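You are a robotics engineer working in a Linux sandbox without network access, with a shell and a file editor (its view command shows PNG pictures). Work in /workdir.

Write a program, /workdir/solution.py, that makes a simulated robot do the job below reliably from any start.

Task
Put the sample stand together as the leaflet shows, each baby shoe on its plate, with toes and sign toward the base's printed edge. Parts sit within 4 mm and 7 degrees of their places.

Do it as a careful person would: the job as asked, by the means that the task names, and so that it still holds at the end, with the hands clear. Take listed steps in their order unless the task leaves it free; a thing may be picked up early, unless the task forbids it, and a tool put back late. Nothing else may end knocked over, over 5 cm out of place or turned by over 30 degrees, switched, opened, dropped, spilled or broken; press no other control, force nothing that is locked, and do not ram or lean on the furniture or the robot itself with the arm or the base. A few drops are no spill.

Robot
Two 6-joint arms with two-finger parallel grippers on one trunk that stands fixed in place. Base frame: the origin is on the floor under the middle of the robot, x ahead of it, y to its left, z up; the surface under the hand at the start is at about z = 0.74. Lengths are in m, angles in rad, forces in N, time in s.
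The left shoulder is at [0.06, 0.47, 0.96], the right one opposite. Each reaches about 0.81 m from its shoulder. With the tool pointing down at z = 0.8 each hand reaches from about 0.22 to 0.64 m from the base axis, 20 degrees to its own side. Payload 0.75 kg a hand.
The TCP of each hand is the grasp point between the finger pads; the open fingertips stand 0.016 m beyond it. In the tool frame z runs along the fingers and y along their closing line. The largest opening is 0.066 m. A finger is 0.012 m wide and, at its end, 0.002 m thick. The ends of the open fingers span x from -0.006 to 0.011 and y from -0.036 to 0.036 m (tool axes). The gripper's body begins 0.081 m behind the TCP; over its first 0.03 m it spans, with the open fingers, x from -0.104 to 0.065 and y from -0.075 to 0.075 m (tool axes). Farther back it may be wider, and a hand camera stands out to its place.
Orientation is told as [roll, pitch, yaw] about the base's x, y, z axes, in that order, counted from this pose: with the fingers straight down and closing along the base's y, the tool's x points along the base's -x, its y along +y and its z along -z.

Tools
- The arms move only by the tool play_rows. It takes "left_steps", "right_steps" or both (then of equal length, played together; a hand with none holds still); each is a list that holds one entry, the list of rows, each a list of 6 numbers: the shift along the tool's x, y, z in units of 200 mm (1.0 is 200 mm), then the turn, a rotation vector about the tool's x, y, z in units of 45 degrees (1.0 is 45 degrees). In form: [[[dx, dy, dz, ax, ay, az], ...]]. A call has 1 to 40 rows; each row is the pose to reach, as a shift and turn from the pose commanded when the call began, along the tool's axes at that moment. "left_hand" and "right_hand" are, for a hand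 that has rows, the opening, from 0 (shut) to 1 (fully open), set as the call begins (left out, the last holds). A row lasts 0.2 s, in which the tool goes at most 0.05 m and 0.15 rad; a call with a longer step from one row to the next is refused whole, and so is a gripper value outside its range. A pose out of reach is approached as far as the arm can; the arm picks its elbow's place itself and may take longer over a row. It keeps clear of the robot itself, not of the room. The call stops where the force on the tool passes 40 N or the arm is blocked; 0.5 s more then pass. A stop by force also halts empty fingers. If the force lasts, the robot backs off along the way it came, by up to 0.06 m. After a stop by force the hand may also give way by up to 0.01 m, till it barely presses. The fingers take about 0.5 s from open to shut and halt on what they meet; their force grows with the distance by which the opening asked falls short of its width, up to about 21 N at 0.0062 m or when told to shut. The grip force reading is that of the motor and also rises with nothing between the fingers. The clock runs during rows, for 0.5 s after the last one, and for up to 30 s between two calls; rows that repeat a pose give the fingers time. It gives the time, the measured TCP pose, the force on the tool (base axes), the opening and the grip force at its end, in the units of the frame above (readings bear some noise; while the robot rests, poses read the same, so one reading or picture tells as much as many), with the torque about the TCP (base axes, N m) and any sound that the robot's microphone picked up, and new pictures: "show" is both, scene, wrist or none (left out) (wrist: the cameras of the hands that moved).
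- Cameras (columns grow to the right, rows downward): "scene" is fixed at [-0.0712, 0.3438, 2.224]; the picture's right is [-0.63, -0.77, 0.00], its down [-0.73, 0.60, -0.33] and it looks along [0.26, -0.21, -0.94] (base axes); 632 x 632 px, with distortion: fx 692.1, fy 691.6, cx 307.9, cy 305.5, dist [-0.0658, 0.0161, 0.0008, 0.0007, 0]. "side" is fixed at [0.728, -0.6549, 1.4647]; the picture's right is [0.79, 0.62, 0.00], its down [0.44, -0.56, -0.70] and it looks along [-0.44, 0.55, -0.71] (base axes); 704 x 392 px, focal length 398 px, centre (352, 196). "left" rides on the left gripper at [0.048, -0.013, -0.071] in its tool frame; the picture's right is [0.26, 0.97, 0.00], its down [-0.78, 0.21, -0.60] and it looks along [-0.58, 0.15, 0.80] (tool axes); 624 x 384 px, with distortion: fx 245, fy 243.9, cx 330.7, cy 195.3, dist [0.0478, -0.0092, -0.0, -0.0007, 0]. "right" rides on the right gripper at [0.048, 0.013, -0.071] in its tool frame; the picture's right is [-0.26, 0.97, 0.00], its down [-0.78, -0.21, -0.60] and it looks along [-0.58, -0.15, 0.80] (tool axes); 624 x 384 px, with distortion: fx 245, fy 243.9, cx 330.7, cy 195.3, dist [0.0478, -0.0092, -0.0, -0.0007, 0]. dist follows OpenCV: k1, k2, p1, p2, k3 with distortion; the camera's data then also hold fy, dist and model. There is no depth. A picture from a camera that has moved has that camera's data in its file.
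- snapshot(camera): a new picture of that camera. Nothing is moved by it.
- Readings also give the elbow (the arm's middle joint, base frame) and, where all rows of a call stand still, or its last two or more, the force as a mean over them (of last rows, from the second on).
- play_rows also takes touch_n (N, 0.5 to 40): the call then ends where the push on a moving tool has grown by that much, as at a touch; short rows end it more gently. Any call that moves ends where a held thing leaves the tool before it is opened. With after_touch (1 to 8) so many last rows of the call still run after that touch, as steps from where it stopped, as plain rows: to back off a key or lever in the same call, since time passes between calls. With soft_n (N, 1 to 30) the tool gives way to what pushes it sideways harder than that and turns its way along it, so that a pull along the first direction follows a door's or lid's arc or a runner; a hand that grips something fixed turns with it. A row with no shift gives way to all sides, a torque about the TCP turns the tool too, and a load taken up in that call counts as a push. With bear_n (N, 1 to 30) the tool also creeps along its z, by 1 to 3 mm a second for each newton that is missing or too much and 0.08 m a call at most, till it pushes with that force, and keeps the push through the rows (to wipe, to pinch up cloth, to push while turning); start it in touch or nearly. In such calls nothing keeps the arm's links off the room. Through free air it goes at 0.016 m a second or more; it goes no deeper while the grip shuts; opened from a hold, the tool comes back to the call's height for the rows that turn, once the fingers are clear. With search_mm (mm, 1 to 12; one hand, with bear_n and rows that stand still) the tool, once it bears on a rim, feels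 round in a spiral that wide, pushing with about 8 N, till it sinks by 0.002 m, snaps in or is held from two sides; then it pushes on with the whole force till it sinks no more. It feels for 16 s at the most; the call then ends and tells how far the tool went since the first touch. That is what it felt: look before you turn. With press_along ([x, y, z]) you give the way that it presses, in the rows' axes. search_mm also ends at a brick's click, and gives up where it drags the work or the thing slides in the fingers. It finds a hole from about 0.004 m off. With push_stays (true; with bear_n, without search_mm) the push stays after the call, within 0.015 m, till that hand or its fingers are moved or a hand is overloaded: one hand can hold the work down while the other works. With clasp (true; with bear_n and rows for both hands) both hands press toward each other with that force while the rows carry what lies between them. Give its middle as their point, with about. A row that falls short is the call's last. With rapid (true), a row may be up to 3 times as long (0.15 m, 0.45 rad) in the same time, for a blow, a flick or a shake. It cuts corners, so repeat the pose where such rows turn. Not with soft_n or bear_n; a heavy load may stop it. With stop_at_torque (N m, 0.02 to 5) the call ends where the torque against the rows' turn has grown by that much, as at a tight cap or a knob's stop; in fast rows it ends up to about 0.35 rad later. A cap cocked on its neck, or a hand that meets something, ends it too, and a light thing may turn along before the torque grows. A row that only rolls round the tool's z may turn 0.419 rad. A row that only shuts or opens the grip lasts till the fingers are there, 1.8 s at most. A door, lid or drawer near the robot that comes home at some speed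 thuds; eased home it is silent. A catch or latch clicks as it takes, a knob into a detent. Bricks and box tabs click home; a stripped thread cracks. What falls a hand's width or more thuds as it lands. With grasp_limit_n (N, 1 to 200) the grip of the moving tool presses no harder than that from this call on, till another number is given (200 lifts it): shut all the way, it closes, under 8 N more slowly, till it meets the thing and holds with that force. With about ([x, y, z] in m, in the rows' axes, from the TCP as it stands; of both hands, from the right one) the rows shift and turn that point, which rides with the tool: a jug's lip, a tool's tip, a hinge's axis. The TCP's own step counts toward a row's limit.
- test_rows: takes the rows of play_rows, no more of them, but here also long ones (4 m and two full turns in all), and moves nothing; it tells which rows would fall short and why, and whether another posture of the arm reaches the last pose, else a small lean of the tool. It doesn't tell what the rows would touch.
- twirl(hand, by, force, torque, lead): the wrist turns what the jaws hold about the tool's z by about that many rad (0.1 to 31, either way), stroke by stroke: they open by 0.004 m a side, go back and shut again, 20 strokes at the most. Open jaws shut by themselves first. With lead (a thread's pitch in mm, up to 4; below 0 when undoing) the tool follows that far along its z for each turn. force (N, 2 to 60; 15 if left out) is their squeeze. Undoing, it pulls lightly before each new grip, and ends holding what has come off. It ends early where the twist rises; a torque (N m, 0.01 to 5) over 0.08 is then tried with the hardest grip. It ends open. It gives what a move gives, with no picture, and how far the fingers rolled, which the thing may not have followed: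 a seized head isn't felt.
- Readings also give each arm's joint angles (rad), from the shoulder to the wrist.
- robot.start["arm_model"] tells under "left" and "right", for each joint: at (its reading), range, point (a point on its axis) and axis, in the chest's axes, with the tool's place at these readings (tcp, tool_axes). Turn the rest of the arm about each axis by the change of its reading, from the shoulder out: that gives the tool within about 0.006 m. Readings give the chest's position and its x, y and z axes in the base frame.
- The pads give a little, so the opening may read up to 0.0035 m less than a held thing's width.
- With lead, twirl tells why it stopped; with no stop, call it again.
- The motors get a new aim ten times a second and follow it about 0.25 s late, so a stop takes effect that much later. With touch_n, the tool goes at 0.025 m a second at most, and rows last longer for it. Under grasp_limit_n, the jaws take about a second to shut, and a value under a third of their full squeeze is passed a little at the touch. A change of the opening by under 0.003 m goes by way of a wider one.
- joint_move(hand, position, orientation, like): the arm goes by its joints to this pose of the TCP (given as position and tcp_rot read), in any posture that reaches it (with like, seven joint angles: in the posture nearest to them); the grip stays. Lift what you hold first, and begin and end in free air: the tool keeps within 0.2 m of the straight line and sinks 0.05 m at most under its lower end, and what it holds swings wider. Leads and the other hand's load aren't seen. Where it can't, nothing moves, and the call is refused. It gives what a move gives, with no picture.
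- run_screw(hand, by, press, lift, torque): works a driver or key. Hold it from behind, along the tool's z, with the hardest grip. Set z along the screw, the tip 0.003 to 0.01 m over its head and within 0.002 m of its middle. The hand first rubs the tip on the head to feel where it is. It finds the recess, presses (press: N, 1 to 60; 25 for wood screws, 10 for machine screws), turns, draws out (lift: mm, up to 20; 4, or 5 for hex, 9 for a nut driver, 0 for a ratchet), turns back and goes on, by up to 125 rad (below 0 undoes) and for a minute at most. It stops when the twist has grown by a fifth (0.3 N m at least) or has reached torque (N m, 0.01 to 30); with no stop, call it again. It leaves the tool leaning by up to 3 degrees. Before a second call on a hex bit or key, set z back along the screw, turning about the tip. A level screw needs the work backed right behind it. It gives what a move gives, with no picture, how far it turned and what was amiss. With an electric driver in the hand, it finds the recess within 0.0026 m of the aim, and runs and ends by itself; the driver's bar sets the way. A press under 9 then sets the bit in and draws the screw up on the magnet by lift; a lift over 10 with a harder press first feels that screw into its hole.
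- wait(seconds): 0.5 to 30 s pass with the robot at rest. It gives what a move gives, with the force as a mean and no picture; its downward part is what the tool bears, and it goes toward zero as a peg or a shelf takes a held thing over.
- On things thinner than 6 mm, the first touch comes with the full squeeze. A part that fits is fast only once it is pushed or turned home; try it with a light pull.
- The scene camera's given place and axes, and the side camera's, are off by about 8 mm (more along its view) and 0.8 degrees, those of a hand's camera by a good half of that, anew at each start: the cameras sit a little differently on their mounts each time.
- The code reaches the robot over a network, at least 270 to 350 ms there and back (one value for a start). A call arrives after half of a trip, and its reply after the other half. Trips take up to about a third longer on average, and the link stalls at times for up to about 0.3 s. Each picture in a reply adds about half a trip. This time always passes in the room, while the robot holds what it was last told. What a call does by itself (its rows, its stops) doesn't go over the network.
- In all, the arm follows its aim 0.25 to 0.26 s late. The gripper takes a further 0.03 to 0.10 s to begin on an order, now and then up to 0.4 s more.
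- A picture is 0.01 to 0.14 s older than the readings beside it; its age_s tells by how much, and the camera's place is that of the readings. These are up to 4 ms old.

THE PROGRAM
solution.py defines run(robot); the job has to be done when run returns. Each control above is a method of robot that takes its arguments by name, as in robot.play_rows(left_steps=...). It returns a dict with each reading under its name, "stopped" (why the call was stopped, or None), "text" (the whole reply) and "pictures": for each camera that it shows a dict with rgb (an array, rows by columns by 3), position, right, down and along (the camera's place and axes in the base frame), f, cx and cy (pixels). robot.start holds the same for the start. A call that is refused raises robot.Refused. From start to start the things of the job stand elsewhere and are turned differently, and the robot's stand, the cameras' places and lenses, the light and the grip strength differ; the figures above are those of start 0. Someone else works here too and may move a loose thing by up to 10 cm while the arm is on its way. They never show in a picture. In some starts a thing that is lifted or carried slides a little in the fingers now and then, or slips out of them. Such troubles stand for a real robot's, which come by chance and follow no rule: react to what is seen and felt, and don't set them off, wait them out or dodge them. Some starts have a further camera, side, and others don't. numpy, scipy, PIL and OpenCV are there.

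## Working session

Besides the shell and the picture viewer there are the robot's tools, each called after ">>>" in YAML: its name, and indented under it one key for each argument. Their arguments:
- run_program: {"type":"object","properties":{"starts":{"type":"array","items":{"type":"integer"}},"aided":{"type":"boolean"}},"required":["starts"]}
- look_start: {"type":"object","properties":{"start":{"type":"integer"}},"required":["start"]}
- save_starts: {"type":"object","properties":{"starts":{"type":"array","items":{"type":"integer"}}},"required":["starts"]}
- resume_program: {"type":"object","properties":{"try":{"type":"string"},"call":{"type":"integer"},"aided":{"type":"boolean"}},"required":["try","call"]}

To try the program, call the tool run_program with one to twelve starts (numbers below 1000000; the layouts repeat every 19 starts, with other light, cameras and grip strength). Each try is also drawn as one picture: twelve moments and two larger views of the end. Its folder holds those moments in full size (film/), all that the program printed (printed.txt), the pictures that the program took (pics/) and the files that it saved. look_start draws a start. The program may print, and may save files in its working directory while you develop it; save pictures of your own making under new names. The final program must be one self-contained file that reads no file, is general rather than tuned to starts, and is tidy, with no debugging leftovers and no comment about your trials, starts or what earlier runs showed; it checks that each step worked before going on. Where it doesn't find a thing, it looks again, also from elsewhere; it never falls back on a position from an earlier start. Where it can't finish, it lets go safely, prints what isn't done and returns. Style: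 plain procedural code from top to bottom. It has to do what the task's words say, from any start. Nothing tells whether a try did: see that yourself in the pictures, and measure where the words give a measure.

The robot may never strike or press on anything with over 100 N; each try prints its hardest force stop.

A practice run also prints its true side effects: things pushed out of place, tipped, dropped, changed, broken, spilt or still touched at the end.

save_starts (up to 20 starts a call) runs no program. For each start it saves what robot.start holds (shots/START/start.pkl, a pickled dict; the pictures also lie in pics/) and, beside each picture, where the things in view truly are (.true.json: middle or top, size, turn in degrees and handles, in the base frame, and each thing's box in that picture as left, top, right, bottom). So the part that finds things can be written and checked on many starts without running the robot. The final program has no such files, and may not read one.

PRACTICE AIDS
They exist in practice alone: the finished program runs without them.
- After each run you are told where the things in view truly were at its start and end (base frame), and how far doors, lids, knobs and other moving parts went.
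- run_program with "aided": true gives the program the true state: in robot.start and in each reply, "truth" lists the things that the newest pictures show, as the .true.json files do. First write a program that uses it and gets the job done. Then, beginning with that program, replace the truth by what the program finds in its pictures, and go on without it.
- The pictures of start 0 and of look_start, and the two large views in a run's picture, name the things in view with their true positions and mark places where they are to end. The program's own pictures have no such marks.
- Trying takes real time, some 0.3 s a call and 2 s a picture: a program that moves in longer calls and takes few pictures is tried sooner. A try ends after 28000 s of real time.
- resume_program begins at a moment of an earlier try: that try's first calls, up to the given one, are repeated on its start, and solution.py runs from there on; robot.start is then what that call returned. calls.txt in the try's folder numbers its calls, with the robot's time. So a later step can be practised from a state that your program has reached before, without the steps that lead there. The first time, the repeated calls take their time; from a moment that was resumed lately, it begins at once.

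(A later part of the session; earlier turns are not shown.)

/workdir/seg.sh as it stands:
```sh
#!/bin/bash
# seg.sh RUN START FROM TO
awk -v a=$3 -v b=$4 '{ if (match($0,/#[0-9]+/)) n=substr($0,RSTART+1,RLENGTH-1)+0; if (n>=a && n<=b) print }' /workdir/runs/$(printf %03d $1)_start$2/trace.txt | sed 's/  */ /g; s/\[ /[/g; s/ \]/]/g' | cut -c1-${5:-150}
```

>>> run_program:
  starts: [7,10,14,15,16,17,18,12]
  aided: true

```text
start 7: the program ran to its end; ended at 1204 s after 406 calls; force stops 0; side effects: none; picture: runs/021_start7/film.png
truly, at the start (base frame, m): stand base middle [0.53, 0.14, 0.752], turned 97.0 degrees; short post middle [0.451, 0.388, 0.767], turned 42.0 degrees; shoe plate middle [0.359, 0.494, 0.752], turned -57.0 degrees; yellow baby shoe middle [0.345, -0.163, 0.773], turned 85.0 degrees; medium post middle [0.532, 0.352, 0.787], turned -89.0 degrees; shoe plate middle [0.372, 0.671, 0.752], turned -90.0 degrees; pink baby shoe middle [0.416, -0.333, 0.773], turned -94.0 degrees; long post middle [0.529, 0.452, 0.802], turned -89.0 degrees; shoe plate middle [0.329, 0.138, 0.752], turned -180.0 degrees; light blue baby shoe middle [0.311, -0.06, 0.773], turned -92.0 degrees; sign post middle [0.733, 0.409, 0.831], turned -29.0 degrees; purple sign middle [0.572, -0.145, 0.781], turned -74.0 degrees; shoe strap middle [0.424, -0.333, 0.79], turned to -0.0 degrees (shut 0.0, open 110.0); shoe strap middle [0.338, -0.162, 0.79], turned to -0.0 degrees (shut 0.0, open 110.0); shoe strap middle [0.318, -0.06, 0.79], turned to -0.0 degrees (shut 0.0, open 110.0); sign block middle [0.572, -0.145, 0.749], turned -74.0 degrees
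truly, at the end (base frame, m): stand base middle [0.53, 0.14, 0.752], turned 97.0 degrees; short post middle [0.568, 0.044, 0.773], turned -82.0 degrees; shoe plate middle [0.554, 0.143, 0.829], turned -82.0 degrees; yellow baby shoe middle [0.564, 0.043, 0.839], turned -82.0 degrees; medium post middle [0.555, 0.143, 0.788], turned 98.0 degrees; shoe plate middle [0.542, 0.242, 0.859], turned -81.0 degrees; pink baby shoe middle [0.55, 0.142, 0.869], turned -83.0 degrees; long post middle [0.542, 0.243, 0.803], turned 98.0 degrees; shoe plate middle [0.567, 0.044, 0.799], turned -82.0 degrees; light blue baby shoe middle [0.538, 0.241, 0.899], turned -82.0 degrees; sign post middle [0.449, 0.13, 0.837], turned -83.0 degrees; purple sign middle [0.449, 0.13, 0.951], turned 96.0 degrees; shoe strap middle [0.545, 0.241, 0.916], turned to -0.0 degrees (shut 0.0, open 110.0); post rack middle [0.53, 0.427, 0.75], turned -88.0 degrees
truly, parts that move: shoe strap turns from 0 (shut) to 110 (open) degrees: -0 at the start, -0 to -0 on the way, -0 at the end; shoe strap turns from 0 (shut) to 110 (open) degrees: -0 at the start, -0 to -0 on the way, -0 at the end; shoe strap turns from 0 (shut) to 110 (open) degrees: -0 at the start, -0 to -0 on the way, -0 at the end; shoe strap turns from 0 (shut) to 110 (open) degrees: -0 at the start, -0 to -0 on the way, -0 at the end; shoe strap turns from 0 (shut) to 110 (open) degrees: -0 at the start, -0 to -0 on the way, -0 at the end; shoe strap turns from 0 (shut) to 110 (open) degrees: -0 at the start, -0 to -0 on the way, -0 at the end; shoe strap turns from 0 (shut) to 110 (open) degrees: -0 at the start, -0 to -0 on the way, -0 at the end; shoe strap turns from 0 (shut) to 110 (open) degrees: -0 at the start, -0 to -0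 on the way, -0 at the end
the stand is put together

start 10: the program ran to its end; ended at 1187 s after 423 calls; force stops 0; side effects: none; picture: runs/021_start10/film.png
truly, at the start (base frame, m): stand base middle [0.35, 0.14, 0.752], turned -108.0 degrees; short post middle [0.53, 0.512, 0.767], turned 157.0 degrees; shoe plate middle [0.386, 0.672, 0.752], turned -127.0 degrees; yellow baby shoe middle [0.316, -0.161, 0.773], turned -72.0 degrees; medium post middle [0.585, 0.28, 0.787], turned -101.0 degrees; shoe plate middle [0.303, 0.512, 0.752], turned 23.0 degrees; pink baby shoe middle [0.374, -0.346, 0.773], turned -177.0 degrees; long post middle [0.603, 0.378, 0.802], turned -101.0 degrees; shoe plate middle [0.309, 0.376, 0.752], turned -100.0 degrees; light blue baby shoe middle [0.554, 0.03, 0.773], turned 9.0 degrees; sign post middle [0.472, 0.351, 0.831], turned 98.0 degrees; purple sign middle [0.52, -0.18, 0.781], turned -84.0 degrees; shoe strap middle [0.323, -0.159, 0.79], turned to -0.0 degrees (shut 0.0, open 110.0); shoe strap middle [0.374, -0.353, 0.79], turned to -0.0 degrees (shut 0.0, open 110.0); sign block middle [0.52, -0.18, 0.749], turned -84.0 degrees; shoe strap middle [0.553, 0.037, 0.79], turned to -0.0 degrees (shut 0.0, open 110.0)
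truly, at the end (base frame, m): stand base middle [0.35, 0.14, 0.752], turned -109.0 degrees; short post middle [0.358, 0.242, 0.773], turned -19.0 degrees; shoe plate middle [0.327, 0.148, 0.829], turned 72.0 degrees; yellow baby shoe middle [0.363, 0.241, 0.839], turned 71.0 degrees; medium post middle [0.326, 0.148, 0.788], turned 162.0 degrees; shoe plate middle [0.359, 0.242, 0.799], turned 72.0 degrees; pink baby shoe middle [0.331, 0.147, 0.869], turned 71.0 degrees; long post middle [0.294, 0.053, 0.803], turned 72.0 degrees; shoe plate middle [0.295, 0.053, 0.859], turned 72.0 degrees; light blue baby shoe middle [0.298, 0.052, 0.899], turned 72.0 degrees; sign post middle [0.428, 0.114, 0.837], turned -108.0 degrees; purple sign middle [0.428, 0.113, 0.951], turned -108.0 degrees; shoe strap middle [0.356, 0.243, 0.856], turned to -0.0 degrees (shut 0.0, open 110.0)
truly, parts that move: shoe strap turns from 0 (shut) to 110 (open) degrees: -0 at the start, -0 to -0 on the way, -0 at the end; shoe strap turns from 0 (shut) to 110 (open) degrees: -0 at the start, -0 to -0 on the way, -0 at the end; shoe strap turns from 0 (shut) to 110 (open) degrees: -0 at the start, -0 to -0 on the way, -0 at the end; shoe strap turns from 0 (shut) to 110 (open) degrees: -0 at the start, -0 to -0 on the way, -0 at the end; shoe strap turns from 0 (shut) to 110 (open) degrees: -0 at the start, -0 to -0 on the way, -0 at the end; shoe strap turns from 0 (shut) to 110 (open) degrees: -0 at the start, -0 to -0 on the way, -0 at the end; shoe strap turns from 0 (shut) to 110 (open) degrees: -0 at the start, -0 to -0 on the way, -0 at the end; shoe strap turns from 0 (shut) to 110 (open) degrees: -0 at the start, -0 to -0 on the way, -0 at the end
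the stand is put together

start 14: the program ran to its end; ended at 1250 s after 442 calls; force stops 0; side effects: none; picture: runs/021_start14/film.png
truly, at the start (base frame, m): stand base middle [0.459, 0.088, 0.752], turned -6.0 degrees; short post middle [0.645, 0.454, 0.767], turned -57.0 degrees; shoe plate middle [0.367, 0.568, 0.752], turned 30.0 degrees; yellow baby shoe middle [0.413, -0.227, 0.773], turned -92.0 degrees; medium post middle [0.533, 0.355, 0.787], turned -90.0 degrees; shoe plate middle [0.392, 0.416, 0.752], turned -85.0 degrees; pink baby shoe middle [0.469, -0.368, 0.773], turned -50.0 degrees; long post middle [0.533, 0.455, 0.802], turned -90.0 degrees; shoe plate middle [0.364, 0.277, 0.752], turned -74.0 degrees; light blue baby shoe middle [0.362, -0.111, 0.773], turned 84.0 degrees; sign post middle [0.596, 0.255, 0.831], turned -70.0 degrees; purple sign middle [0.582, -0.192, 0.781], turned -76.0 degrees; shoe strap middle [0.42, -0.228, 0.79], turned to -0.0 degrees (shut 0.0, open 110.0); shoe strap middle [0.475, -0.363, 0.79], turned to -0.0 degrees (shut 0.0, open 110.0); shoe strap middle [0.355, -0.11, 0.79], turned to -0.0 degrees (shut 0.0, open 110.0); sign block middle [0.582, -0.192, 0.749], turned -76.0 degrees
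truly, at the end (base frame, m): stand base middle [0.459, 0.088, 0.752], turned -6.0 degrees; short post middle [0.357, 0.074, 0.773], turned -96.0 degrees; shoe plate middle [0.357, 0.076, 0.799], turned 173.0 degrees; yellow baby shoe middle [0.357, 0.079, 0.839], turned 173.0 degrees; medium post middle [0.456, 0.063, 0.788], turned 174.0 degrees; shoe plate middle [0.456, 0.064, 0.829], turned 174.0 degrees; pink baby shoe middle [0.456, 0.067, 0.869], turned 175.0 degrees; long post middle [0.556, 0.052, 0.803], turned 174.0 degrees; shoe plate middle [0.555, 0.053, 0.859], turned 174.0 degrees; light blue baby shoe middle [0.555, 0.057, 0.899], turned 174.0 degrees; sign post middle [0.468, 0.169, 0.837], turned -6.0 degrees; purple sign middle [0.468, 0.169, 0.951], turned -6.0 degrees; post rack middle [0.533, 0.43, 0.75], turned -90.0 degrees
truly, parts that move: shoe strap turns from 0 (shut) to 110 (open) degrees: -0 at the start, -0 to -0 on the way, -0 at the end; shoe strap turns from 0 (shut) to 110 (open) degrees: -0 at the start, -0 to -0 on the way, -0 at the end; shoe strap turns from 0 (shut) to 110 (open) degrees: -0 at the start, -0 to -0 on the way, -0 at the end; shoe strap turns from 0 (shut) to 110 (open) degrees: -0 at the start, -0 to -0 on the way, -0 at the end; shoe strap turns from 0 (shut) to 110 (open) degrees: -0 at the start, -0 to -0 on the way, -0 at the end; shoe strap turns from 0 (shut) to 110 (open) degrees: -0 at the start, -0 to -0 on the way, -0 at the end; shoe strap turns from 0 (shut) to 110 (open) degrees: -0 at the start, -0 to -0 on the way, -0 at the end; shoe strap turns from 0 (shut) to 110 (open) degrees: -0 at the start, -0 to -0 on the way, -0 at the end
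blue shoe: the blue shoe isn't seen where it was
the stand is put together

start 15: the program ran to its end; ended at 1179 s after 409 calls; force stops 0; side effects: none; picture: runs/021_start15/film.png
truly, at the start (base frame, m): stand base middle [0.341, 0.257, 0.752], turned -83.0 degrees; short post middle [0.304, 0.577, 0.767], turned 140.0 degrees; shoe plate middle [0.364, 0.73, 0.752], turned 111.0 degrees; yellow baby shoe middle [0.271, -0.04, 0.773], turned -96.0 degrees; medium post middle [0.539, 0.485, 0.787], turned -111.0 degrees; shoe plate middle [0.63, 0.296, 0.752], turned -72.0 degrees; pink baby shoe middle [0.346, -0.217, 0.773], turned -6.0 degrees; long post middle [0.574, 0.579, 0.802], turned -111.0 degrees; shoe plate middle [0.281, 0.514, 0.752], turned -87.0 degrees; light blue baby shoe middle [0.353, 0.044, 0.773], turned 92.0 degrees; sign post middle [0.493, 0.739, 0.831], turned 5.0 degrees; purple sign middle [0.481, -0.001, 0.781], turned -70.0 degrees; shoe strap middle [0.278, -0.041, 0.79], turned to -0.0 degrees (shut 0.0, open 110.0); shoe strap middle [0.346, 0.044, 0.79], turned to -0.0 degrees (shut 0.0, open 110.0); shoe strap middle [0.347, -0.21, 0.79], turned to -0.0 degrees (shut 0.0, open 110.0); sign block middle [0.481, -0.001, 0.749], turned -70.0 degrees
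truly, at the end (base frame, m): stand base middle [0.341, 0.257, 0.752], turned -83.0 degrees; short post middle [0.305, 0.353, 0.773], turned 97.0 degrees; shoe plate middle [0.318, 0.254, 0.829], turned 98.0 degrees; yellow baby shoe middle [0.309, 0.354, 0.839], turned 97.0 degrees; medium post middle [0.317, 0.254, 0.788], turned 97.0 degrees; shoe plate middle [0.306, 0.353, 0.799], turned 97.0 degrees; pink baby shoe middle [0.321, 0.256, 0.869], turned 96.0 degrees; long post middle [0.329, 0.154, 0.803], turned 97.0 degrees; shoe plate middle [0.33, 0.155, 0.859], turned 97.0 degrees; light blue baby shoe middle [0.333, 0.155, 0.9], turned 97.0 degrees; sign post middle [0.423, 0.266, 0.837], turned -83.0 degrees; purple sign middle [0.423, 0.267, 0.951], turned -82.0 degrees; shoe strap middle [0.302, 0.353, 0.856], turned to -0.0 degrees (shut 0.0, open 110.0); shoe strap middle [0.314, 0.255, 0.886], turned to -0.0 degrees (shut 0.0, open 110.0); post rack middle [0.565, 0.555, 0.75], turned -111.0 degrees; shoe strap middle [0.325, 0.154, 0.916], turned to -0.0 degrees (shut 0.0, open 110.0)
truly, parts that move: shoe strap turns from 0 (shut) to 110 (open) degrees: -0 at the start, -0 to -0 on the way, -0 at the end; shoe strap turns from 0 (shut) to 110 (open) degrees: -0 at the start, -0 to -0 on the way, -0 at the end; shoe strap turns from 0 (shut) to 110 (open) degrees: -0 at the start, -0 to -0 on the way, -0 at the end; shoe strap turns from 0 (shut) to 110 (open) degrees: -0 at the start, -0 to -0 on the way, -0 at the end; shoe strap turns from 0 (shut) to 110 (open) degrees: -0 at the start, -0 to -0 on the way, -0 at the end; shoe strap turns from 0 (shut) to 110 (open) degrees: -0 at the start, -0 to -0 on the way, -0 at the end; shoe strap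 turns from 0 (shut) to 110 (open) degrees: -0 at the start, -0 to -0 on the way, -0 at the end; shoe strap turns from 0 (shut) to 110 (open) degrees: -0 at the start, -0 to -0 on the way, -0 at the end
low plate: the left hand was stopped: stopped in row 13 (left hand): the held thing left the tool; the commanded pose is now the measured one
the stand is put together

start 16: the program ran to its end; ended at 1325 s after 453 calls; force stops 0; side effects: none; picture: runs/021_start16/film.png
truly, at the start (base frame, m): stand base middle [0.328, 0.088, 0.752], turned -93.0 degrees; short post middle [0.458, 0.526, 0.767], turned -167.0 degrees; shoe plate middle [0.372, 0.546, 0.752], turned -170.0 degrees; yellow baby shoe middle [0.299, -0.23, 0.773], turned -100.0 degrees; medium post middle [0.564, 0.252, 0.787], turned -103.0 degrees; shoe plate middle [0.351, 0.406, 0.752], turned -97.0 degrees; pink baby shoe middle [0.384, -0.362, 0.773], turned -82.0 degrees; long post middle [0.587, 0.35, 0.802], turned -103.0 degrees; shoe plate middle [0.302, 0.306, 0.752], turned -101.0 degrees; light blue baby shoe middle [0.3, -0.137, 0.773], turned -88.0 degrees; sign post middle [0.443, 0.3, 0.831], turned -167.0 degrees; purple sign middle [0.455, -0.166, 0.781], turned -110.0 degrees; shoe strap middle [0.306, -0.232, 0.79], turned to -0.0 degrees (shut 0.0, open 110.0); shoe strap middle [0.391, -0.361, 0.79], turned to -0.0 degrees (shut 0.0, open 110.0); shoe strap middle [0.308, -0.137, 0.79], turned to -0.0 degrees (shut 0.0, open 110.0); sign block middle [0.455, -0.166, 0.749], turned -110.0 degrees
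truly, at the end (base frame, m): stand base middle [0.328, 0.088, 0.752], turned -93.0 degrees; short post middle [0.309, 0.189, 0.773], turned 177.0 degrees; shoe plate middle [0.31, 0.189, 0.799], turned 86.0 degrees; yellow baby shoe middle [0.314, 0.188, 0.839], turned 87.0 degrees; medium post middle [0.303, 0.089, 0.788], turned 87.0 degrees; shoe plate middle [0.299, -0.01, 0.859], turned 87.0 degrees; pink baby shoe middle [0.307, 0.089, 0.869], turned 87.0 degrees; long post middle [0.298, -0.011, 0.803], turned 87.0 degrees; shoe plate middle [0.304, 0.09, 0.829], turned 86.0 degrees; light blue baby shoe middle [0.301, -0.011, 0.899], turned 87.0 degrees; sign post middle [0.41, 0.084, 0.837], turned 87.0 degrees; purple sign middle [0.41, 0.084, 0.951], turned -93.0 degrees; shoe strap middle [0.306, 0.189, 0.856], turned to -0.0 degrees (shut 0.0, open 110.0)
truly, parts that move: shoe strap turns from 0 (shut) to 110 (open) degrees: -0 at the start, -0 to -0 on the way, -0 at the end; shoe strap turns from 0 (shut) to 110 (open) degrees: -0 at the start, -0 to -0 on the way, -0 at the end; shoe strap turns from 0 (shut) to 110 (open) degrees: -0 at the start, -0 to -0 on the way, -0 at the end; shoe strap turns from 0 (shut) to 110 (open) degrees: -0 at the start, -0 to -0 on the way, -0 at the end; shoe strap turns from 0 (shut) to 110 (open) degrees: 0 at the start, 0 to 0 on the way, 0 at the end; shoe strap turns from 0 (shut) to 110 (open) degrees: 0 at the start, 0 to 0 on the way, 0 at the end; shoe strap turns from 0 (shut) to 110 (open) degrees: 0 at the start, 0 to 0 on the way, 0 at the end; shoe strap turns from 0 (shut) to 110 (open) degrees: -0 at the start, -0 to -0 on the way, -0 at the end
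short post: the short post doesn't go in
the stand is put together

start 17: the program ran to its end; ended at 1338 s after 480 calls; force stops 0; side effects: none; picture: runs/021_start17/film.png
truly, at the start (base frame, m): stand base middle [0.426, 0.191, 0.752], turned -98.0 degrees; short post middle [0.597, 0.322, 0.767], turned -102.0 degrees; shoe plate middle [0.375, 0.661, 0.752], turned 110.0 degrees; yellow baby shoe middle [0.309, -0.152, 0.773], turned -101.0 degrees; medium post middle [0.528, 0.449, 0.787], turned -87.0 degrees; shoe plate middle [0.353, 0.519, 0.752], turned -113.0 degrees; pink baby shoe middle [0.537, -0.283, 0.773], turned 20.0 degrees; long post middle [0.523, 0.549, 0.802], turned -87.0 degrees; shoe plate middle [0.386, 0.41, 0.752], turned -92.0 degrees; light blue baby shoe middle [0.422, -0.038, 0.773], turned -102.0 degrees; sign post middle [0.637, 0.372, 0.831], turned 57.0 degrees; purple sign middle [0.58, -0.076, 0.781], turned -60.0 degrees; shoe strap middle [0.316, -0.154, 0.79], turned to -0.0 degrees (shut 0.0, open 110.0); shoe strap middle [0.429, -0.04, 0.79], turned to -0.0 degrees (shut 0.0, open 110.0); shoe strap middle [0.535, -0.276, 0.79], turned to -0.0 degrees (shut 0.0, open 110.0); sign block middle [0.58, -0.076, 0.749], turned -60.0 degrees
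truly, at the end (base frame, m): stand base middle [0.426, 0.191, 0.752], turned -98.0 degrees; short post middle [0.416, 0.293, 0.773], turned 82.0 degrees; shoe plate middle [0.417, 0.293, 0.799], turned 82.0 degrees; yellow baby shoe middle [0.42, 0.292, 0.839], turned 82.0 degrees; medium post middle [0.402, 0.194, 0.788], turned 82.0 degrees; shoe plate middle [0.403, 0.194, 0.829], turned 82.0 degrees; pink baby shoe middle [0.406, 0.195, 0.869], turned 81.0 degrees; long post middle [0.388, 0.095, 0.803], turned 82.0 degrees; shoe plate middle [0.389, 0.095, 0.859], turned 82.0 degrees; light blue baby shoe middle [0.392, 0.095, 0.899], turned 82.0 degrees; sign post middle [0.508, 0.179, 0.837], turned -98.0 degrees; purple sign middle [0.508, 0.179, 0.951], turned -97.0 degrees; shoe strap middle [0.413, 0.293, 0.856], turned to -0.0 degrees (shut 0.0, open 110.0); post rack middle [0.524, 0.524, 0.75], turned -87.0 degrees; shoe strap middle [0.399, 0.196, 0.886], turned to -0.0 degrees (shut 0.0, open 110.0)
truly, parts that move: shoe strap turns from 0 (shut) to 110 (open) degrees: -0 at the start, -0 to -0 on the way, -0 at the end; shoe strap turns from 0 (shut) to 110 (open) degrees: -0 at the start, -0 to -0 on the way, -0 at the end; shoe strap turns from 0 (shut) to 110 (open) degrees: -0 at the start, -0 to -0 on the way, -0 at the end; shoe strap turns from 0 (shut) to 110 (open) degrees: -0 at the start, -0 to -0 on the way, -0 at the end; shoe strap turns from 0 (shut) to 110 (open) degrees: -0 at the start, -0 to -0 on the way, -0 at the end; shoe strap turns from 0 (shut) to 110 (open) degrees: -0 at the start, -0 to -0 on the way, -0 at the end; shoe strap turns from 0 (shut) to 110 (open) degrees: -0 at the start, -0 to -0 on the way, -0 at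 the end; shoe strap turns from 0 (shut) to 110 (open) degrees: -0 at the start, -0 to -0 on the way, -0 at the end
low plate: the left hand was stopped: stopped in row 11 (left hand): the held thing left the tool; the commanded pose is now the measured one
the stand is put together

start 18: the program ran to its end; ended at 1252 s after 424 calls; force stops 0; side effects: none; picture: runs/021_start18/film.png
truly, at the start (base frame, m): stand base middle [0.521, 0.274, 0.752], turned -170.0 degrees; short post middle [0.744, 0.668, 0.767], turned 71.0 degrees; shoe plate middle [0.489, 0.79, 0.752], turned 11.0 degrees; yellow baby shoe middle [0.466, -0.052, 0.773], turned -94.0 degrees; medium post middle [0.627, 0.482, 0.787], turned -91.0 degrees; shoe plate middle [0.406, 0.643, 0.752], turned -86.0 degrees; pink baby shoe middle [0.412, -0.183, 0.773], turned 107.0 degrees; long post middle [0.628, 0.582, 0.802], turned -91.0 degrees; shoe plate middle [0.431, 0.504, 0.752], turned -112.0 degrees; light blue baby shoe middle [0.47, 0.059, 0.773], turned -87.0 degrees; sign post middle [0.82, 0.43, 0.831], turned -180.0 degrees; purple sign middle [0.604, 0.023, 0.781], turned -99.0 degrees; shoe strap middle [0.473, -0.053, 0.79], turned to -0.0 degrees (shut 0.0, open 110.0); shoe strap middle [0.405, -0.185, 0.79], turned to -0.0 degrees (shut 0.0, open 110.0); shoe strap middle [0.478, 0.06, 0.79], turned to -0.0 degrees (shut 0.0, open 110.0); sign block middle [0.604, 0.023, 0.749], turned -99.0 degrees
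truly, at the end (base frame, m): stand base middle [0.521, 0.274, 0.752], turned -170.0 degrees; short post middle [0.616, 0.316, 0.773], turned 10.0 degrees; shoe plate middle [0.616, 0.315, 0.799], turned 10.0 degrees; yellow baby shoe middle [0.617, 0.311, 0.839], turned 10.0 degrees; medium post middle [0.517, 0.298, 0.788], turned 10.0 degrees; shoe plate middle [0.42, 0.28, 0.859], turned 10.0 degrees; pink baby shoe middle [0.518, 0.294, 0.869], turned 9.0 degrees; long post middle [0.419, 0.281, 0.803], turned 100.0 degrees; shoe plate middle [0.518, 0.297, 0.829], turned 9.0 degrees; light blue baby shoe middle [0.42, 0.276, 0.899], turned 10.0 degrees; sign post middle [0.536, 0.193, 0.837], turned -170.0 degrees; purple sign middle [0.537, 0.193, 0.951], turned -170.0 degrees; shoe strap middle [0.419, 0.283, 0.916], turned to -0.0 degrees (shut 0.0, open 110.0); shoe strap middle [0.517, 0.301, 0.886], turned to -0.0 degrees (shut 0.0, open 110.0); shoe strap middle [0.616, 0.318, 0.856], turned to -0.0 degrees (shut 0.0, open 110.0)
truly, parts that move: shoe strap turns from 0 (shut) to 110 (open) degrees: -0 at the start, -0 to -0 on the way, -0 at the end; shoe strap turns from 0 (shut) to 110 (open) degrees: -0 at the start, -0 to -0 on the way, -0 at the end; shoe strap turns from 0 (shut) to 110 (open) degrees: -0 at the start, -0 to -0 on the way, -0 at the end; shoe strap turns from 0 (shut) to 110 (open) degrees: -0 at the start, -0 to -0 on the way, -0 at the end; shoe strap turns from 0 (shut) to 110 (open) degrees: -0 at the start, -0 to -0 on the way, -0 at the end; shoe strap turns from 0 (shut) to 110 (open) degrees: -0 at the start, -0 to -0 on the way, -0 at the end; shoe strap turns from 0 (shut) to 110 (open) degrees: -0 at the start,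 -0 to -0 on the way, -0 at the end; shoe strap turns from 0 (shut) to 110 (open) degrees: -0 at the start, -0 to -0 on the way, -0 at the end
pink shoe: the pink shoe isn't seen where it was
the stand is put together

start 12: the program ran to its end; ended at 1263 s after 434 calls; force stops 0; side effects: none; picture: runs/021_start12/film.png
truly, at the start (base frame, m): stand base middle [0.485, 0.173, 0.752], turned -6.0 degrees; short post middle [0.514, 0.373, 0.767], turned 85.0 degrees; shoe plate middle [0.447, 0.696, 0.752], turned -6.0 degrees; yellow baby shoe middle [0.372, -0.123, 0.773], turned -90.0 degrees; medium post middle [0.612, 0.345, 0.787], turned -93.0 degrees; shoe plate middle [0.422, 0.5, 0.752], turned -87.0 degrees; pink baby shoe middle [0.482, -0.271, 0.773], turned 39.0 degrees; long post middle [0.616, 0.445, 0.802], turned -93.0 degrees; shoe plate middle [0.348, 0.353, 0.752], turned -86.0 degrees; light blue baby shoe middle [0.374, -0.017, 0.773], turned -104.0 degrees; sign post middle [0.716, 0.532, 0.831], turned -78.0 degrees; purple sign middle [0.567, -0.07, 0.781], turned -85.0 degrees; shoe strap middle [0.379, -0.123, 0.79], turned to -0.0 degrees (shut 0.0, open 110.0); shoe strap middle [0.477, -0.265, 0.79], turned to -0.0 degrees (shut 0.0, open 110.0); shoe strap middle [0.381, -0.019, 0.79], turned to -0.0 degrees (shut 0.0, open 110.0); sign block middle [0.567, -0.07, 0.749], turned -85.0 degrees
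truly, at the end (base frame, m): stand base middle [0.485, 0.173, 0.752], turned -6.0 degrees; short post middle [0.383, 0.159, 0.773], turned -96.0 degrees; shoe plate middle [0.383, 0.16, 0.799], turned 174.0 degrees; yellow baby shoe middle [0.383, 0.162, 0.839], turned 174.0 degrees; medium post middle [0.482, 0.148, 0.788], turned 174.0 degrees; shoe plate middle [0.482, 0.149, 0.829], turned 175.0 degrees; pink baby shoe middle [0.482, 0.152, 0.869], turned 175.0 degrees; long post middle [0.582, 0.138, 0.803], turned 174.0 degrees; shoe plate middle [0.582, 0.138, 0.859], turned 175.0 degrees; light blue baby shoe middle [0.581, 0.142, 0.899], turned 174.0 degrees; sign post middle [0.494, 0.255, 0.837], turned 174.0 degrees; purple sign middle [0.493, 0.255, 0.951], turned -6.0 degrees
truly, parts that move: shoe strap turns from 0 (shut) to 110 (open) degrees: -0 at the start, -0 to -0 on the way, -0 at the end; shoe strap turns from 0 (shut) to 110 (open) degrees: -0 at the start, -0 to -0 on the way, -0 at the end; shoe strap turns from 0 (shut) to 110 (open) degrees: -0 at the start, -0 to -0 on the way, -0 at the end; shoe strap turns from 0 (shut) to 110 (open) degrees: -0 at the start, -0 to -0 on the way, -0 at the end; shoe strap turns from 0 (shut) to 110 (open) degrees: -0 at the start, -0 to -0 on the way, -0 at the end; shoe strap turns from 0 (shut) to 110 (open) degrees: -0 at the start, -0 to -0 on the way, -0 at the end; shoe strap turns from 0 (shut) to 110 (open) degrees: -0 at the start, -0 to -0 on the way, -0 at the end; shoe strap turns from 0 (shut) to 110 (open) degrees: -0 at the start, -0 to -0 on the way, -0 at the end
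the stand is put together
```

```bash
cd /workdir; cp -r src src_v4; python3 sm.py 21
```

```text
===== 7 real 1133 cpu 105 MB 307
#37  found 
#289 put right hand pink shoe [348.2  63.8 740. ]
#358 pass_over right hand sign [406.2 -61.8 946.4] grip (40,0,52)p70s0
405 !! the stand is put together
  rounds {}
  end:  yellow (-0,-1,0)y1t0; pink b (-0,0,0)y0t0; light  (-1,0,1)y1t0; purple (-0,-0,1)y-1t0;
===== 10 real 1172 cpu 108 MB 307
#38  found 
 #87 hold MOVED[ 0.7 0.2 -0.1 0.1 0.1 -15.6] w14.9 | medium T82/0,T73/1 (-0,3,-15)y-0t8 | base T76/1,T90/1 (2,-3,-0)y-0t0
 #112 hold MOVED[ 0.2 -1.3 -0.1 4.1 0.8 -10.4] w14.6 | long p T82/1 (-2,-2,-11)y-0t0 | base T83/1 (3,-3,-0)y-0t0
#306 put right hand yellow shoe [ 335.7 -108.1  740. ]
#345 put right hand pink shoe [ 335.7 -108.1  740. ]
422 !! the stand is put together
  rounds {'long post': 6}
  end:  yellow (0,-0,0)y0t0; pink b (-0,0,0)y0t0; light  (0,-0,1)y1t0; purple (0,1,1)y1t0;
===== 12 real 1203 cpu 118 MB 325
#35  found 
#227 put left hand high plate [405.7 475.8 740. ]
#296 put right hand yellow shoe [375.2   7.6 740. ]
#346 put right hand pink shoe [375.2   7.6 740. ]
#390 pass_over right hand sign [377.2  59.3 932.2] grip (-20,0,52)p50s
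433 !! the stand is put together
  rounds {}
  end:  yellow (-0,-1,0)y0t0; pink b (-1,-1,0)y1t0; light  (-1,-0,1)y0t0; purple (-1,0,1)y0t0;
===== 14 real 1196 cpu 108 MB 314
#36  found 
 #132 conf MOVED[ 0.1 -0.5 -0.6 6.1 0.9 -2.2] w35.9 | sign p T71/4 (2,-4,-2)y-0t0 [medium post F39/3]
#238 put left hand high plate [403.1 554.3 740. ]
344 !! blue shoe: the blue shoe isn't seen where it was
347    found True 0.63 (1,0,1)y0t0
#355 put right hand blue shoe [ 394.6 -162.7  740. ]
#396 pass_over right hand sign [377.2  59.3 932.2] grip (-20,0,52)p60s
441 !! the stand is put together
  rounds {'low plate': 7, 'middle plate': 5, 'high plate': 5}
  end:  shoe p (-0,2,1)y-1t0; yellow (-1,1,0)y-1t0; pink b (-1,-1,0)y1t0; light  (-1,-0,1)y0t0; purple (0,-1,1)y0t0;
===== 15 real 1173 cpu 100 MB 307
#37  found 
167 !! low plate: the left hand was stopped: stopped in row 13 (left hand): the held thing left the tool; the commanded pose is now the measured one
176    found True 0.68 (-0,3,1)y1t0
 #221 hold MOVED[-1.7 0. 0.4 -0. 5.4 -1. ] w51.7 | middle T80/4 (-1,-0,-0)y-0t2 | base T89/1 (-3,2,-1)y1t0
#329 put right hand pink shoe [332.4  21.4 740. ]
408 !! the stand is put together
  rounds {}
  end:  yellow (-0,1,0)y0t0; pink b (-1,1,0)y-1t0; light  (0,0,2)y0t1; purple (0,1,1)y1t0;
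===== 16 real 1294 cpu 108 MB 308
#38  found 
 #47 hold MOVED[ 9.9 0.6 0.2 -0.4 5.7 -7.9] w14.7 | short T90/1 (-2,1,-10)y0t1 | base T82/2 (1,2,-0)y-0t0
102 !! short post: the short post doesn't go in
 #107 hold MOVED[-9.2 -0.4 -0.2 0.3 -4.2 9.2] w14.7 | short T87/1 (-1,1,-0)y-0t10 | base T80/0 (0,2,-0)y-0t0
 #201 hold MOVED[ -0. -0.6 -0.5 0.2 -0.3 -11.2] w15.0 | sign p T52/14,T67/0 (-0,-1,4)y-1t1 | base T82/0,T77/0 (-1,1,-0)y-0t0
#378 put right hand yellow shoe [488.4  12.3 740. ]
 #379 hold MOVED[-1.8 0.2 0.2 -0.2 4.9 -4.6] w43.0 | yellow T72/3 (0,-1,1)y-0t1 | low pl - (-1,-0,1)y0t0
452 !! the stand is put together
  rounds {'short post': 15}
  end:  yellow (1,1,0)y0t0; pink b (0,-1,0)y0t0; light  (0,-1,1)y0t0; purple (-0,0,1)y0t0;
===== 17 real 1306 cpu 116 MB 439
#35  found 
172 !! low plate: the left hand was stopped: stopped in row 11 (left hand): the held thing left the tool; the commanded pose is now the measured one
181    found True 0.64 (6,0,1)y0t0
#315 put right hand yellow shoe [318.1 -37.  740. ]
#371 put right hand pink shoe [318.1 -37.  740. ]
#423 pass_over right hand sign [444.2 -89.  939.2] grip (0,0,52)p70s0.
479 !! the stand is put together
  rounds {'sign': 6}
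  end:  yellow (1,1,0)y0t0; pink b (-1,0,0)y-1t0; light  (-0,0,1)y0t0; purple (0,1,1)y1t0;
===== 18 real 1190 cpu 120 MB 278
#37  found 
#285 put right hand yellow shoe [402.8  23.  740. ]
#332 put right hand pink shoe [403.3 -20.  740. ]
340 !! pink shoe: the pink shoe isn't seen where it was
347    found True 0.61 (2,0,1)y1t0
#379 pass_over right hand sign [332.5  43.2 932.3] grip (-20,0,52)p10s
423 !! the stand is put together
  rounds {}
  end:  shoe p (-2,2,0)y0t0; yellow (-1,1,0)y0t0; pink b (-1,0,0)y-1t0; light  (-1,1,1)y0t0; purple (-2,1,1)y0t0;
```

```bash
cd /workdir; ./seg.sh 21 15 155 190; echo; ./seg.sh 21 17 160 195; echo; ./seg.sh 21 16 38 112
```

```text
 #155 at [-5.8 5.8 0. -0.1 0. 15.] miss [0.2 -0.3 0.]
 #156 at [0.1 0. 0.3 -0.1 0.6 11.5] miss [-0.4 -0.1 0.]
 #157 at [0.1 0. 0.2 -0.5 0.6 4.6] miss [-0.3 -0.6 0.9]
 #158 at [0.2 0. 0.4 0.6 1.3 0.4] miss [-1. 0.5 -1.9]
 #159 at [0.1 -0.2 0.5 0.9 1.6 0.4] miss [-1.4 0.3 -2.9]
 #162 look w35.8 | sign p T67/2,T67/2 (-0,1,0)y1t0 | base T85/0,T75/0 (-3,1,-1)y1t0
 seated [-0.1 0.1 0.1 -0.1 0.4 1.1]
#162 pick left hand low plate grip (0,-12,16)p-10s0.0
 #165 conf w65.8 | low pl T76/1 (-1,4,1)y1t0
 #166 conf w65.8 | low pl T76/1 (-0,4,1)y1t0
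 #167 look w65.8 | low pl T79/1 (-0,4,1)y1t0
!! low plate: the left hand was stopped: stopped in row 13 (left hand): the held thing left the tool; the commanded pose is now the measured one
#171 recover low plate
#174 find_again low plate
 #175 look w65.8 | low pl - -
 #176 look w65.8 | low pl - -
 found True 0.68 (-0,3,1)y1t0
#176 pick left hand low plate grip (0,-12,16)p0s0.0
 #178 conf w65.8 | low pl T75/1 (-0,3,1)y1t0
 #179 conf w65.8 | low pl T71/1 (-0,3,1)y1t0
 #180 look w65.8 | low pl T69/1 (-0,3,1)y1t0
 #184 hold w51.8 | low pl T79/6 (-1,3,1)y1t1 | base - (-3,1,-1)y1t0
#184 set_in left hand low plate 0
 #186 hold w51.8 | low pl T64/2 (-0,0,2)y0t1 | base T77/0 (-3,1,-1)y1t0
 #189 hold w51.8 | low pl T41/11,T61/1 (-1,0,1)y1t1 | base T72/1,- (-3,1,-1)y1t0

 #160 at [-5.9 5.9 0. -0.2 -0.2 13.9] miss [0.1 -0.3 1.2]
 #161 at [-0.2 0. -0. 0.1 0.4 11.] miss [-0.8 0.3 0.5]
 #162 at [-0. -0.1 -0.1 0. -0.3 3.7] miss [0.2 -0.2 1.3]
 #163 at [-0. -0.5 0.3 0.4 0.3 1.3] miss [-0.5 -0.5 -3.6]
 #164 at [0.1 -0.3 0.3 0.4 0.9 1.2] miss [-0.7 -0.1 -3.7]
 #167 look w35.9 | sign p T78/1,T64/2 (-1,-1,-0)y-0t0 | base T87/0,T85/0 (4,-5,-0)y-1t0
 seated [-0.1 0.1 0.3 -0. 0.3 0.6]
#167 pick left hand low plate grip (0,-12,16)p0s0.0
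 #170 conf w66.0 | low pl T82/4 (4,-0,1)y-1t0
 #171 conf w66.0 | low pl T82/0 (4,-0,1)y-1t0
 #172 look w66.0 | low pl T82/1 (4,-0,1)y-1t0
!! low plate: the left hand was stopped: stopped in row 11 (left hand): the held thing left the tool; the commanded pose is now the measured one
#176 recover low plate
#179 find_again low plate
 #180 look w65.8 | low pl - -
 #181 look w65.8 | low pl - -
 found True 0.64 (6,0,1)y0t0
#181 pick left hand low plate grip (0,-12,16)p-20s0.0
 #182 conf w65.8 | low pl T73/2 (6,0,1)y-0t0
 #183 conf w65.8 | low pl T76/1 (6,0,1)y-0t0
 #184 look w65.8 | low pl T80/1 (5,0,1)y-0t0
 #188 hold w51.9 | low pl T85/1 (4,1,-0)y-1t0 | base - (4,-5,-0)y-1t0
#188 set_in left hand low plate 0
 #189 hold w51.9 | low pl T82/0 (1,1,-1)y-1t1 | base - (4,-5,-0)y-1t0
 #192 hold w51.9 | low pl T58/1,T79/0 (1,2,-0)y-1t0 | base T74/0,- (4,-5,-0)y-1t0
 #194 hold w51.9 | low pl T73/1,T85/0 (1,2,-1)y-1t8 | base T83/0,- (4,-5,-0)y-1t0

#38 FOUND base 0.77 2/-0; leaflet 0.84 20/-0; sign 0.59 2/-0; block 0.00 1/-0; yellow shoe 0.59 1/0; pink shoe 0.55 1/-0; blue shoe 0.52 2/-0; low pla
#38 pick left hand short post grip (0,0,39)p20s0.0
 #39 conf w35.9 | short T88/2 (-1,1,-1)y1t0
 #40 conf w35.9 | short T88/1 (-1,1,-1)y1t0
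 #41 look w35.9 | short T89/1 (-1,1,-0)y1t0
 #45 hold w14.7 | short T89/1 (-1,1,-1)y-0t0 | base - (1,2,-0)y-0t0
#45 set_in left hand short post 2
 #47 hold MOVED[9.9 0.6 0.2 -0.4 5.7 -7.9] w14.7 | short T90/1 (-2,1,-10)y0t1 | base T82/2 (1,2,-0)y-0t0
 #50 hold w14.7 | short F15/6,T91/0 (-2,0,-9)y0t1 | base T79/2,T84/2 (0,2,-0)y-0t0
 #52 hold w14.7 | short F9/1,T85/1 (-1,1,-10)y1t8 | base T79/1,T79/1 (0,2,-0)y-0t0
 #54 hold w14.7 | short F11/0,T87/0 (-1,1,-9)y1t8 | base T78/0,T70/1 (0,2,-0)y-0t0
 #60 at [-5.9 5.8 -0.1 -2.4 -3.1 16.6] miss [1.2 -0.7 0.9]
 #61 at [-5.6 5.8 -0.1 2.5 2.8 16.3] miss [-0.7 0.7 -0.3]
 #62 at [-5.8 5.6 -0.1 0.8 0.1 14.7] miss [0.3 0.3 0.3]
 #63 at [-0.1 0.1 -0.2 0. 0.3 11.1] miss [-0.3 0.1 0.4]
 #64 at [0.3 -0.2 0. 0.1 1. 8.6] miss [-0.6 -0.1 -3.5]
 #65 at [0.2 -0.1 0.1 0.2 1. 8.6] miss [-0.9 0.2 -6.]
 #68 hold w14.7 | short F9/0,T81/1 (0,-1,-10)y1t17 | base T80/0,T70/1 (0,2,-0)y-0t0
 #70 hold w14.7 | short F11/0,T78/1 (1,-0,-9)y1t17 | base T79/0,T73/1 (0,2,-0)y-0t0
 #73 at [5.8 -5.6 0.1 2.6 2.9 18.5] miss [-0.7 0.7 -1.]
 #74 at [5.6 -5.5 -0. -1.9 -2.1 17.5] miss [-0.3 0.7 0.4]
 #75 at [5.7 -5.6 -0.1 -0.9 -0.8 15.2] miss [-0. 0.1 -0.2]
 #76 at [0.1 0.2 0. 0. 0. 11.4] miss [0.1 0.2 0.1]
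 #77 at [0.1 -0.1 -0. 0.3 1.4 8.3] miss [-1.3 0.3 -2.9]
 #78 at [0.1 -0.1 0. 0.3 1.4 8.1] miss [-1.3 0.3 -5.8]
 #81 hold w14.7 | short F11/1,T82/0 (1,1,-10)y0t17 | base T80/0,T71/0 (0,1,-0)y-0t0
 #83 hold w14.7 | short F12/0,T82/0 (0,1,-10)y0t17 | base T78/0,T75/0 (0,2,-0)y-0t0
 #85 at [5.7 5.5 -0.2 -1.6 2.6 18.4] miss [-0.1 0.6 -0.9]
 #86 at [5.7 5.7 -0.4 2.6 -2.3 18.7] miss [-0.4 -0.2 -0.9]
 #87 at [5.9 5.4 -0.1 1.5 -2. 15.7] miss [0.9 -0.1 -0.7]
 #88 at [-0.1 0.2 -0.1 0.3 -0.6 11.8] miss [0.6 0.4 -0.3]
 #89 at [0.2 -0.2 -0.2 -0. 0. 8.1] miss [0.2 -0.2 -2.3]
 #90 at [0. -0.1 0. 0.2 0.1 7.9] miss [-0.1 0.1 -5.8]
 #93 hold w14.7 | short F14/6,T84/0 (-2,-0,-10)y1t7 | base T79/0,T83/1 (0,2,-0)y-0t0
 #95 hold w14.7 | short F14/3,T84/0 (-2,-0,-9)y1t7 | base T79/0,T78/0 (0,2,-0)y-0t0
 #97 at [-6. -5.7 -0. 2.2 -4.6 17.3] miss [1.4 -0.7 0.2]
 #98 at [-5.7 -5.7 -0.1 -3. 2.7 16.7] miss [0.5 0.1 -0.]
 #99 at [-5.8 -5.4 0.4 -2.3 0.7 14.4] miss [0.9 -0.4 0.6]
 #100 at [-0.1 -0. 0.1 -1. -0.5 11.4] miss [0.4 -1. 0.1]
 #101 at [0.1 0.1 -0.2 -0.1 0.2 8.4] miss [-0.1 -0. -2.9]
 #102 at [0.1 -0.3 0. 0.3 0.5 8.1] miss [-0.4 0.1 -5.8]
!! short post: the short post doesn't go in
#103 recover short post
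#104 set_in left hand short post 1
 #107 hold MOVED[-9.2 -0.4 -0.2 0.3 -4.2 9.2] w14.7 | short T87/1 (-1,1,-0)y-0t10 | base T80/0 (0,2,-0)y-0t0
 #110 hold w14.7 | short T81/3,T83/0 (0,-1,1)y-0t10 | base T77/3,T82/1 (-0,1,-0)y-0t0
 #112 hold w14.7 | short T75/0,T80/0 (-0,0,1)y0t10 | base T76/1,T79/0 (-0,1,-0)y-0t0
```

```bash
cd /workdir; cat ov.py; python3 ov.py 021/16 45 47 50 50w 2>&1 | tail -3; ./seg.sh 21 10 80 125
```

```text
import sys,cv2,numpy as np,glob
from mont import sheet
r,s=sys.argv[1].split('/'); run=f'/workdir/runs/{int(r):03d}_start{s}'; ns=sys.argv[2:]
ims=[cv2.imread(f'{run}/o{n.zfill(4 if n[-1]=="w" else 3)}.jpg')[...,::-1] for n in ns]
sheet('a',ims,cols=2 if len(ns)>1 else 1,sc=0.55 if len(ns)>1 else 0.8,flip=False,labels=ns)
 #80 hold w15.0 | medium T73/1 (0,0,-1)y0t0 | base T91/1 (2,-3,-0)y-0t0
 #83 hold w15.0 | medium T85/3,T80/0 (1,1,1)y-1t1 | base T79/2,T92/1 (2,-3,-0)y-0t0
 #85 hold w14.9 | medium T86/1,T56/2 (0,1,1)y-1t8 | base T76/1,T91/0 (2,-3,-0)y-0t0
 #87 hold MOVED[0.7 0.2 -0.1 0.1 0.1 -15.6] w14.9 | medium T82/0,T73/1 (-0,3,-15)y-0t8 | base T76/1,T90/1 (2,-3,-0)y-0t0
 #92 at [-5.4 5.6 0. -1.9 -1.6 17.2] miss [0.3 -0.6 0.2]
 #93 at [-5.4 5.6 0. 2.9 2.1 16.6] miss [0.6 0.6 -0.1]
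 #94 at [-5.5 5.7 -0.1 1.1 -0.3 13.9] miss [1.2 0.2 1.1]
 #95 at [-0.1 -0.2 0.2 1.1 0.1 12.] miss [0. 0.9 -0.5]
 #96 at [0.1 0.1 0.2 -0.4 0.8 5.7] miss [-0.8 -0.1 0.4]
 #97 at [-0.1 0.1 0.2 0.3 -0. 0.6] miss [0.1 0.4 -1.]
 #98 at [-0.1 0.1 -0. 0.4 -0.1 -1.7] miss [0.2 0.5 -0.8]
 #99 at [-0.1 0.1 -0. 0.3 -0.3 -2.] miss [0.3 0.3 -0.5]
 #102 look w35.9 | medium T90/1,T84/1 (0,1,0)y-0t0 | base T79/1,T88/1 (2,-3,-0)y-0t0
 seated [0.2 -0.1 -0.1 0.4 0.3 0.5]
#102 pick left hand long post grip (0,0,99)p20s0.0
 #104 conf w35.9 | long p T83/1 (5,-4,-0)y3t0
 #105 conf w35.9 | long p T83/1 (4,-2,-1)y0t0
 #106 look w35.9 | long p T80/1 (4,-2,-1)y0t0
 #110 hold w14.6 | long p T81/0 (4,-1,-3)y-0t0 | base - (3,-3,-0)y-0t0
#110 set_in left hand long post 0
 #112 hold MOVED[0.2 -1.3 -0.1 4.1 0.8 -10.4] w14.6 | long p T82/1 (-2,-2,-11)y-0t0 | base T83/1 (3,-3,-0)y-0t0
 #115 hold MOVED[0.2 -0.9 0.2 -1.1 -0. 2.] w14.6 | long p T51/16,T78/0 (-1,-0,-8)y-0t0 | base T81/1,T84/3 (3,-3,-0)y-0t0 [yellow shoe -,F25/0]
 #117 hold w14.6 | long p T48/6,T78/1 (-1,2,-9)y0t10 | base T77/2,T84/0 (3,-3,-0)y-0t0
 #119 hold w14.6 | long p T49/6,T81/1 (-1,2,-9)y0t10 | base T76/1,T87/1 (3,-3,-0)y-0t0
 #122 at [-5.6 5.7 -0. -2.5 -1.7 18.3] miss [0. -0.8 -0.8]
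 #123 at [-5.7 5.7 0. 2.5 1.4 18.8] miss [0.7 0.4 -1.1]
 #124 at [-5.6 5.8 -0.2 0.4 -0.1 15.9] miss [0.8 -0.2 -0.9]
 #125 at [0.1 -0.1 -0.3 0.1 -0.5 12.] miss [0.7 -0.4 -0.5]
```

View /workdir/v/a.png

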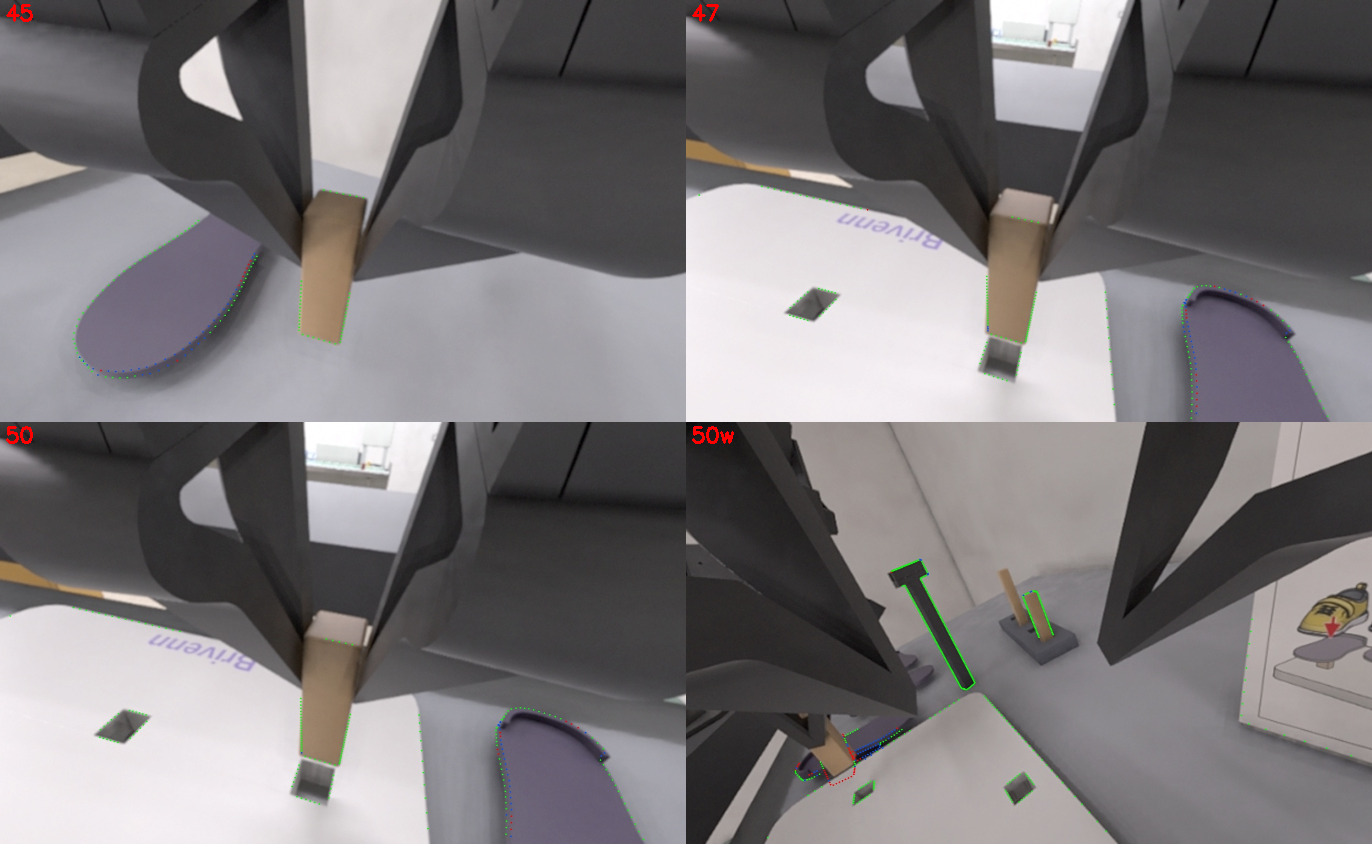

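```bash
cd /workdir; python3 ov.py 021/10 85 87 85w 87w 112 115w 2>&1 | tail -3
```

```text
(no output)
```

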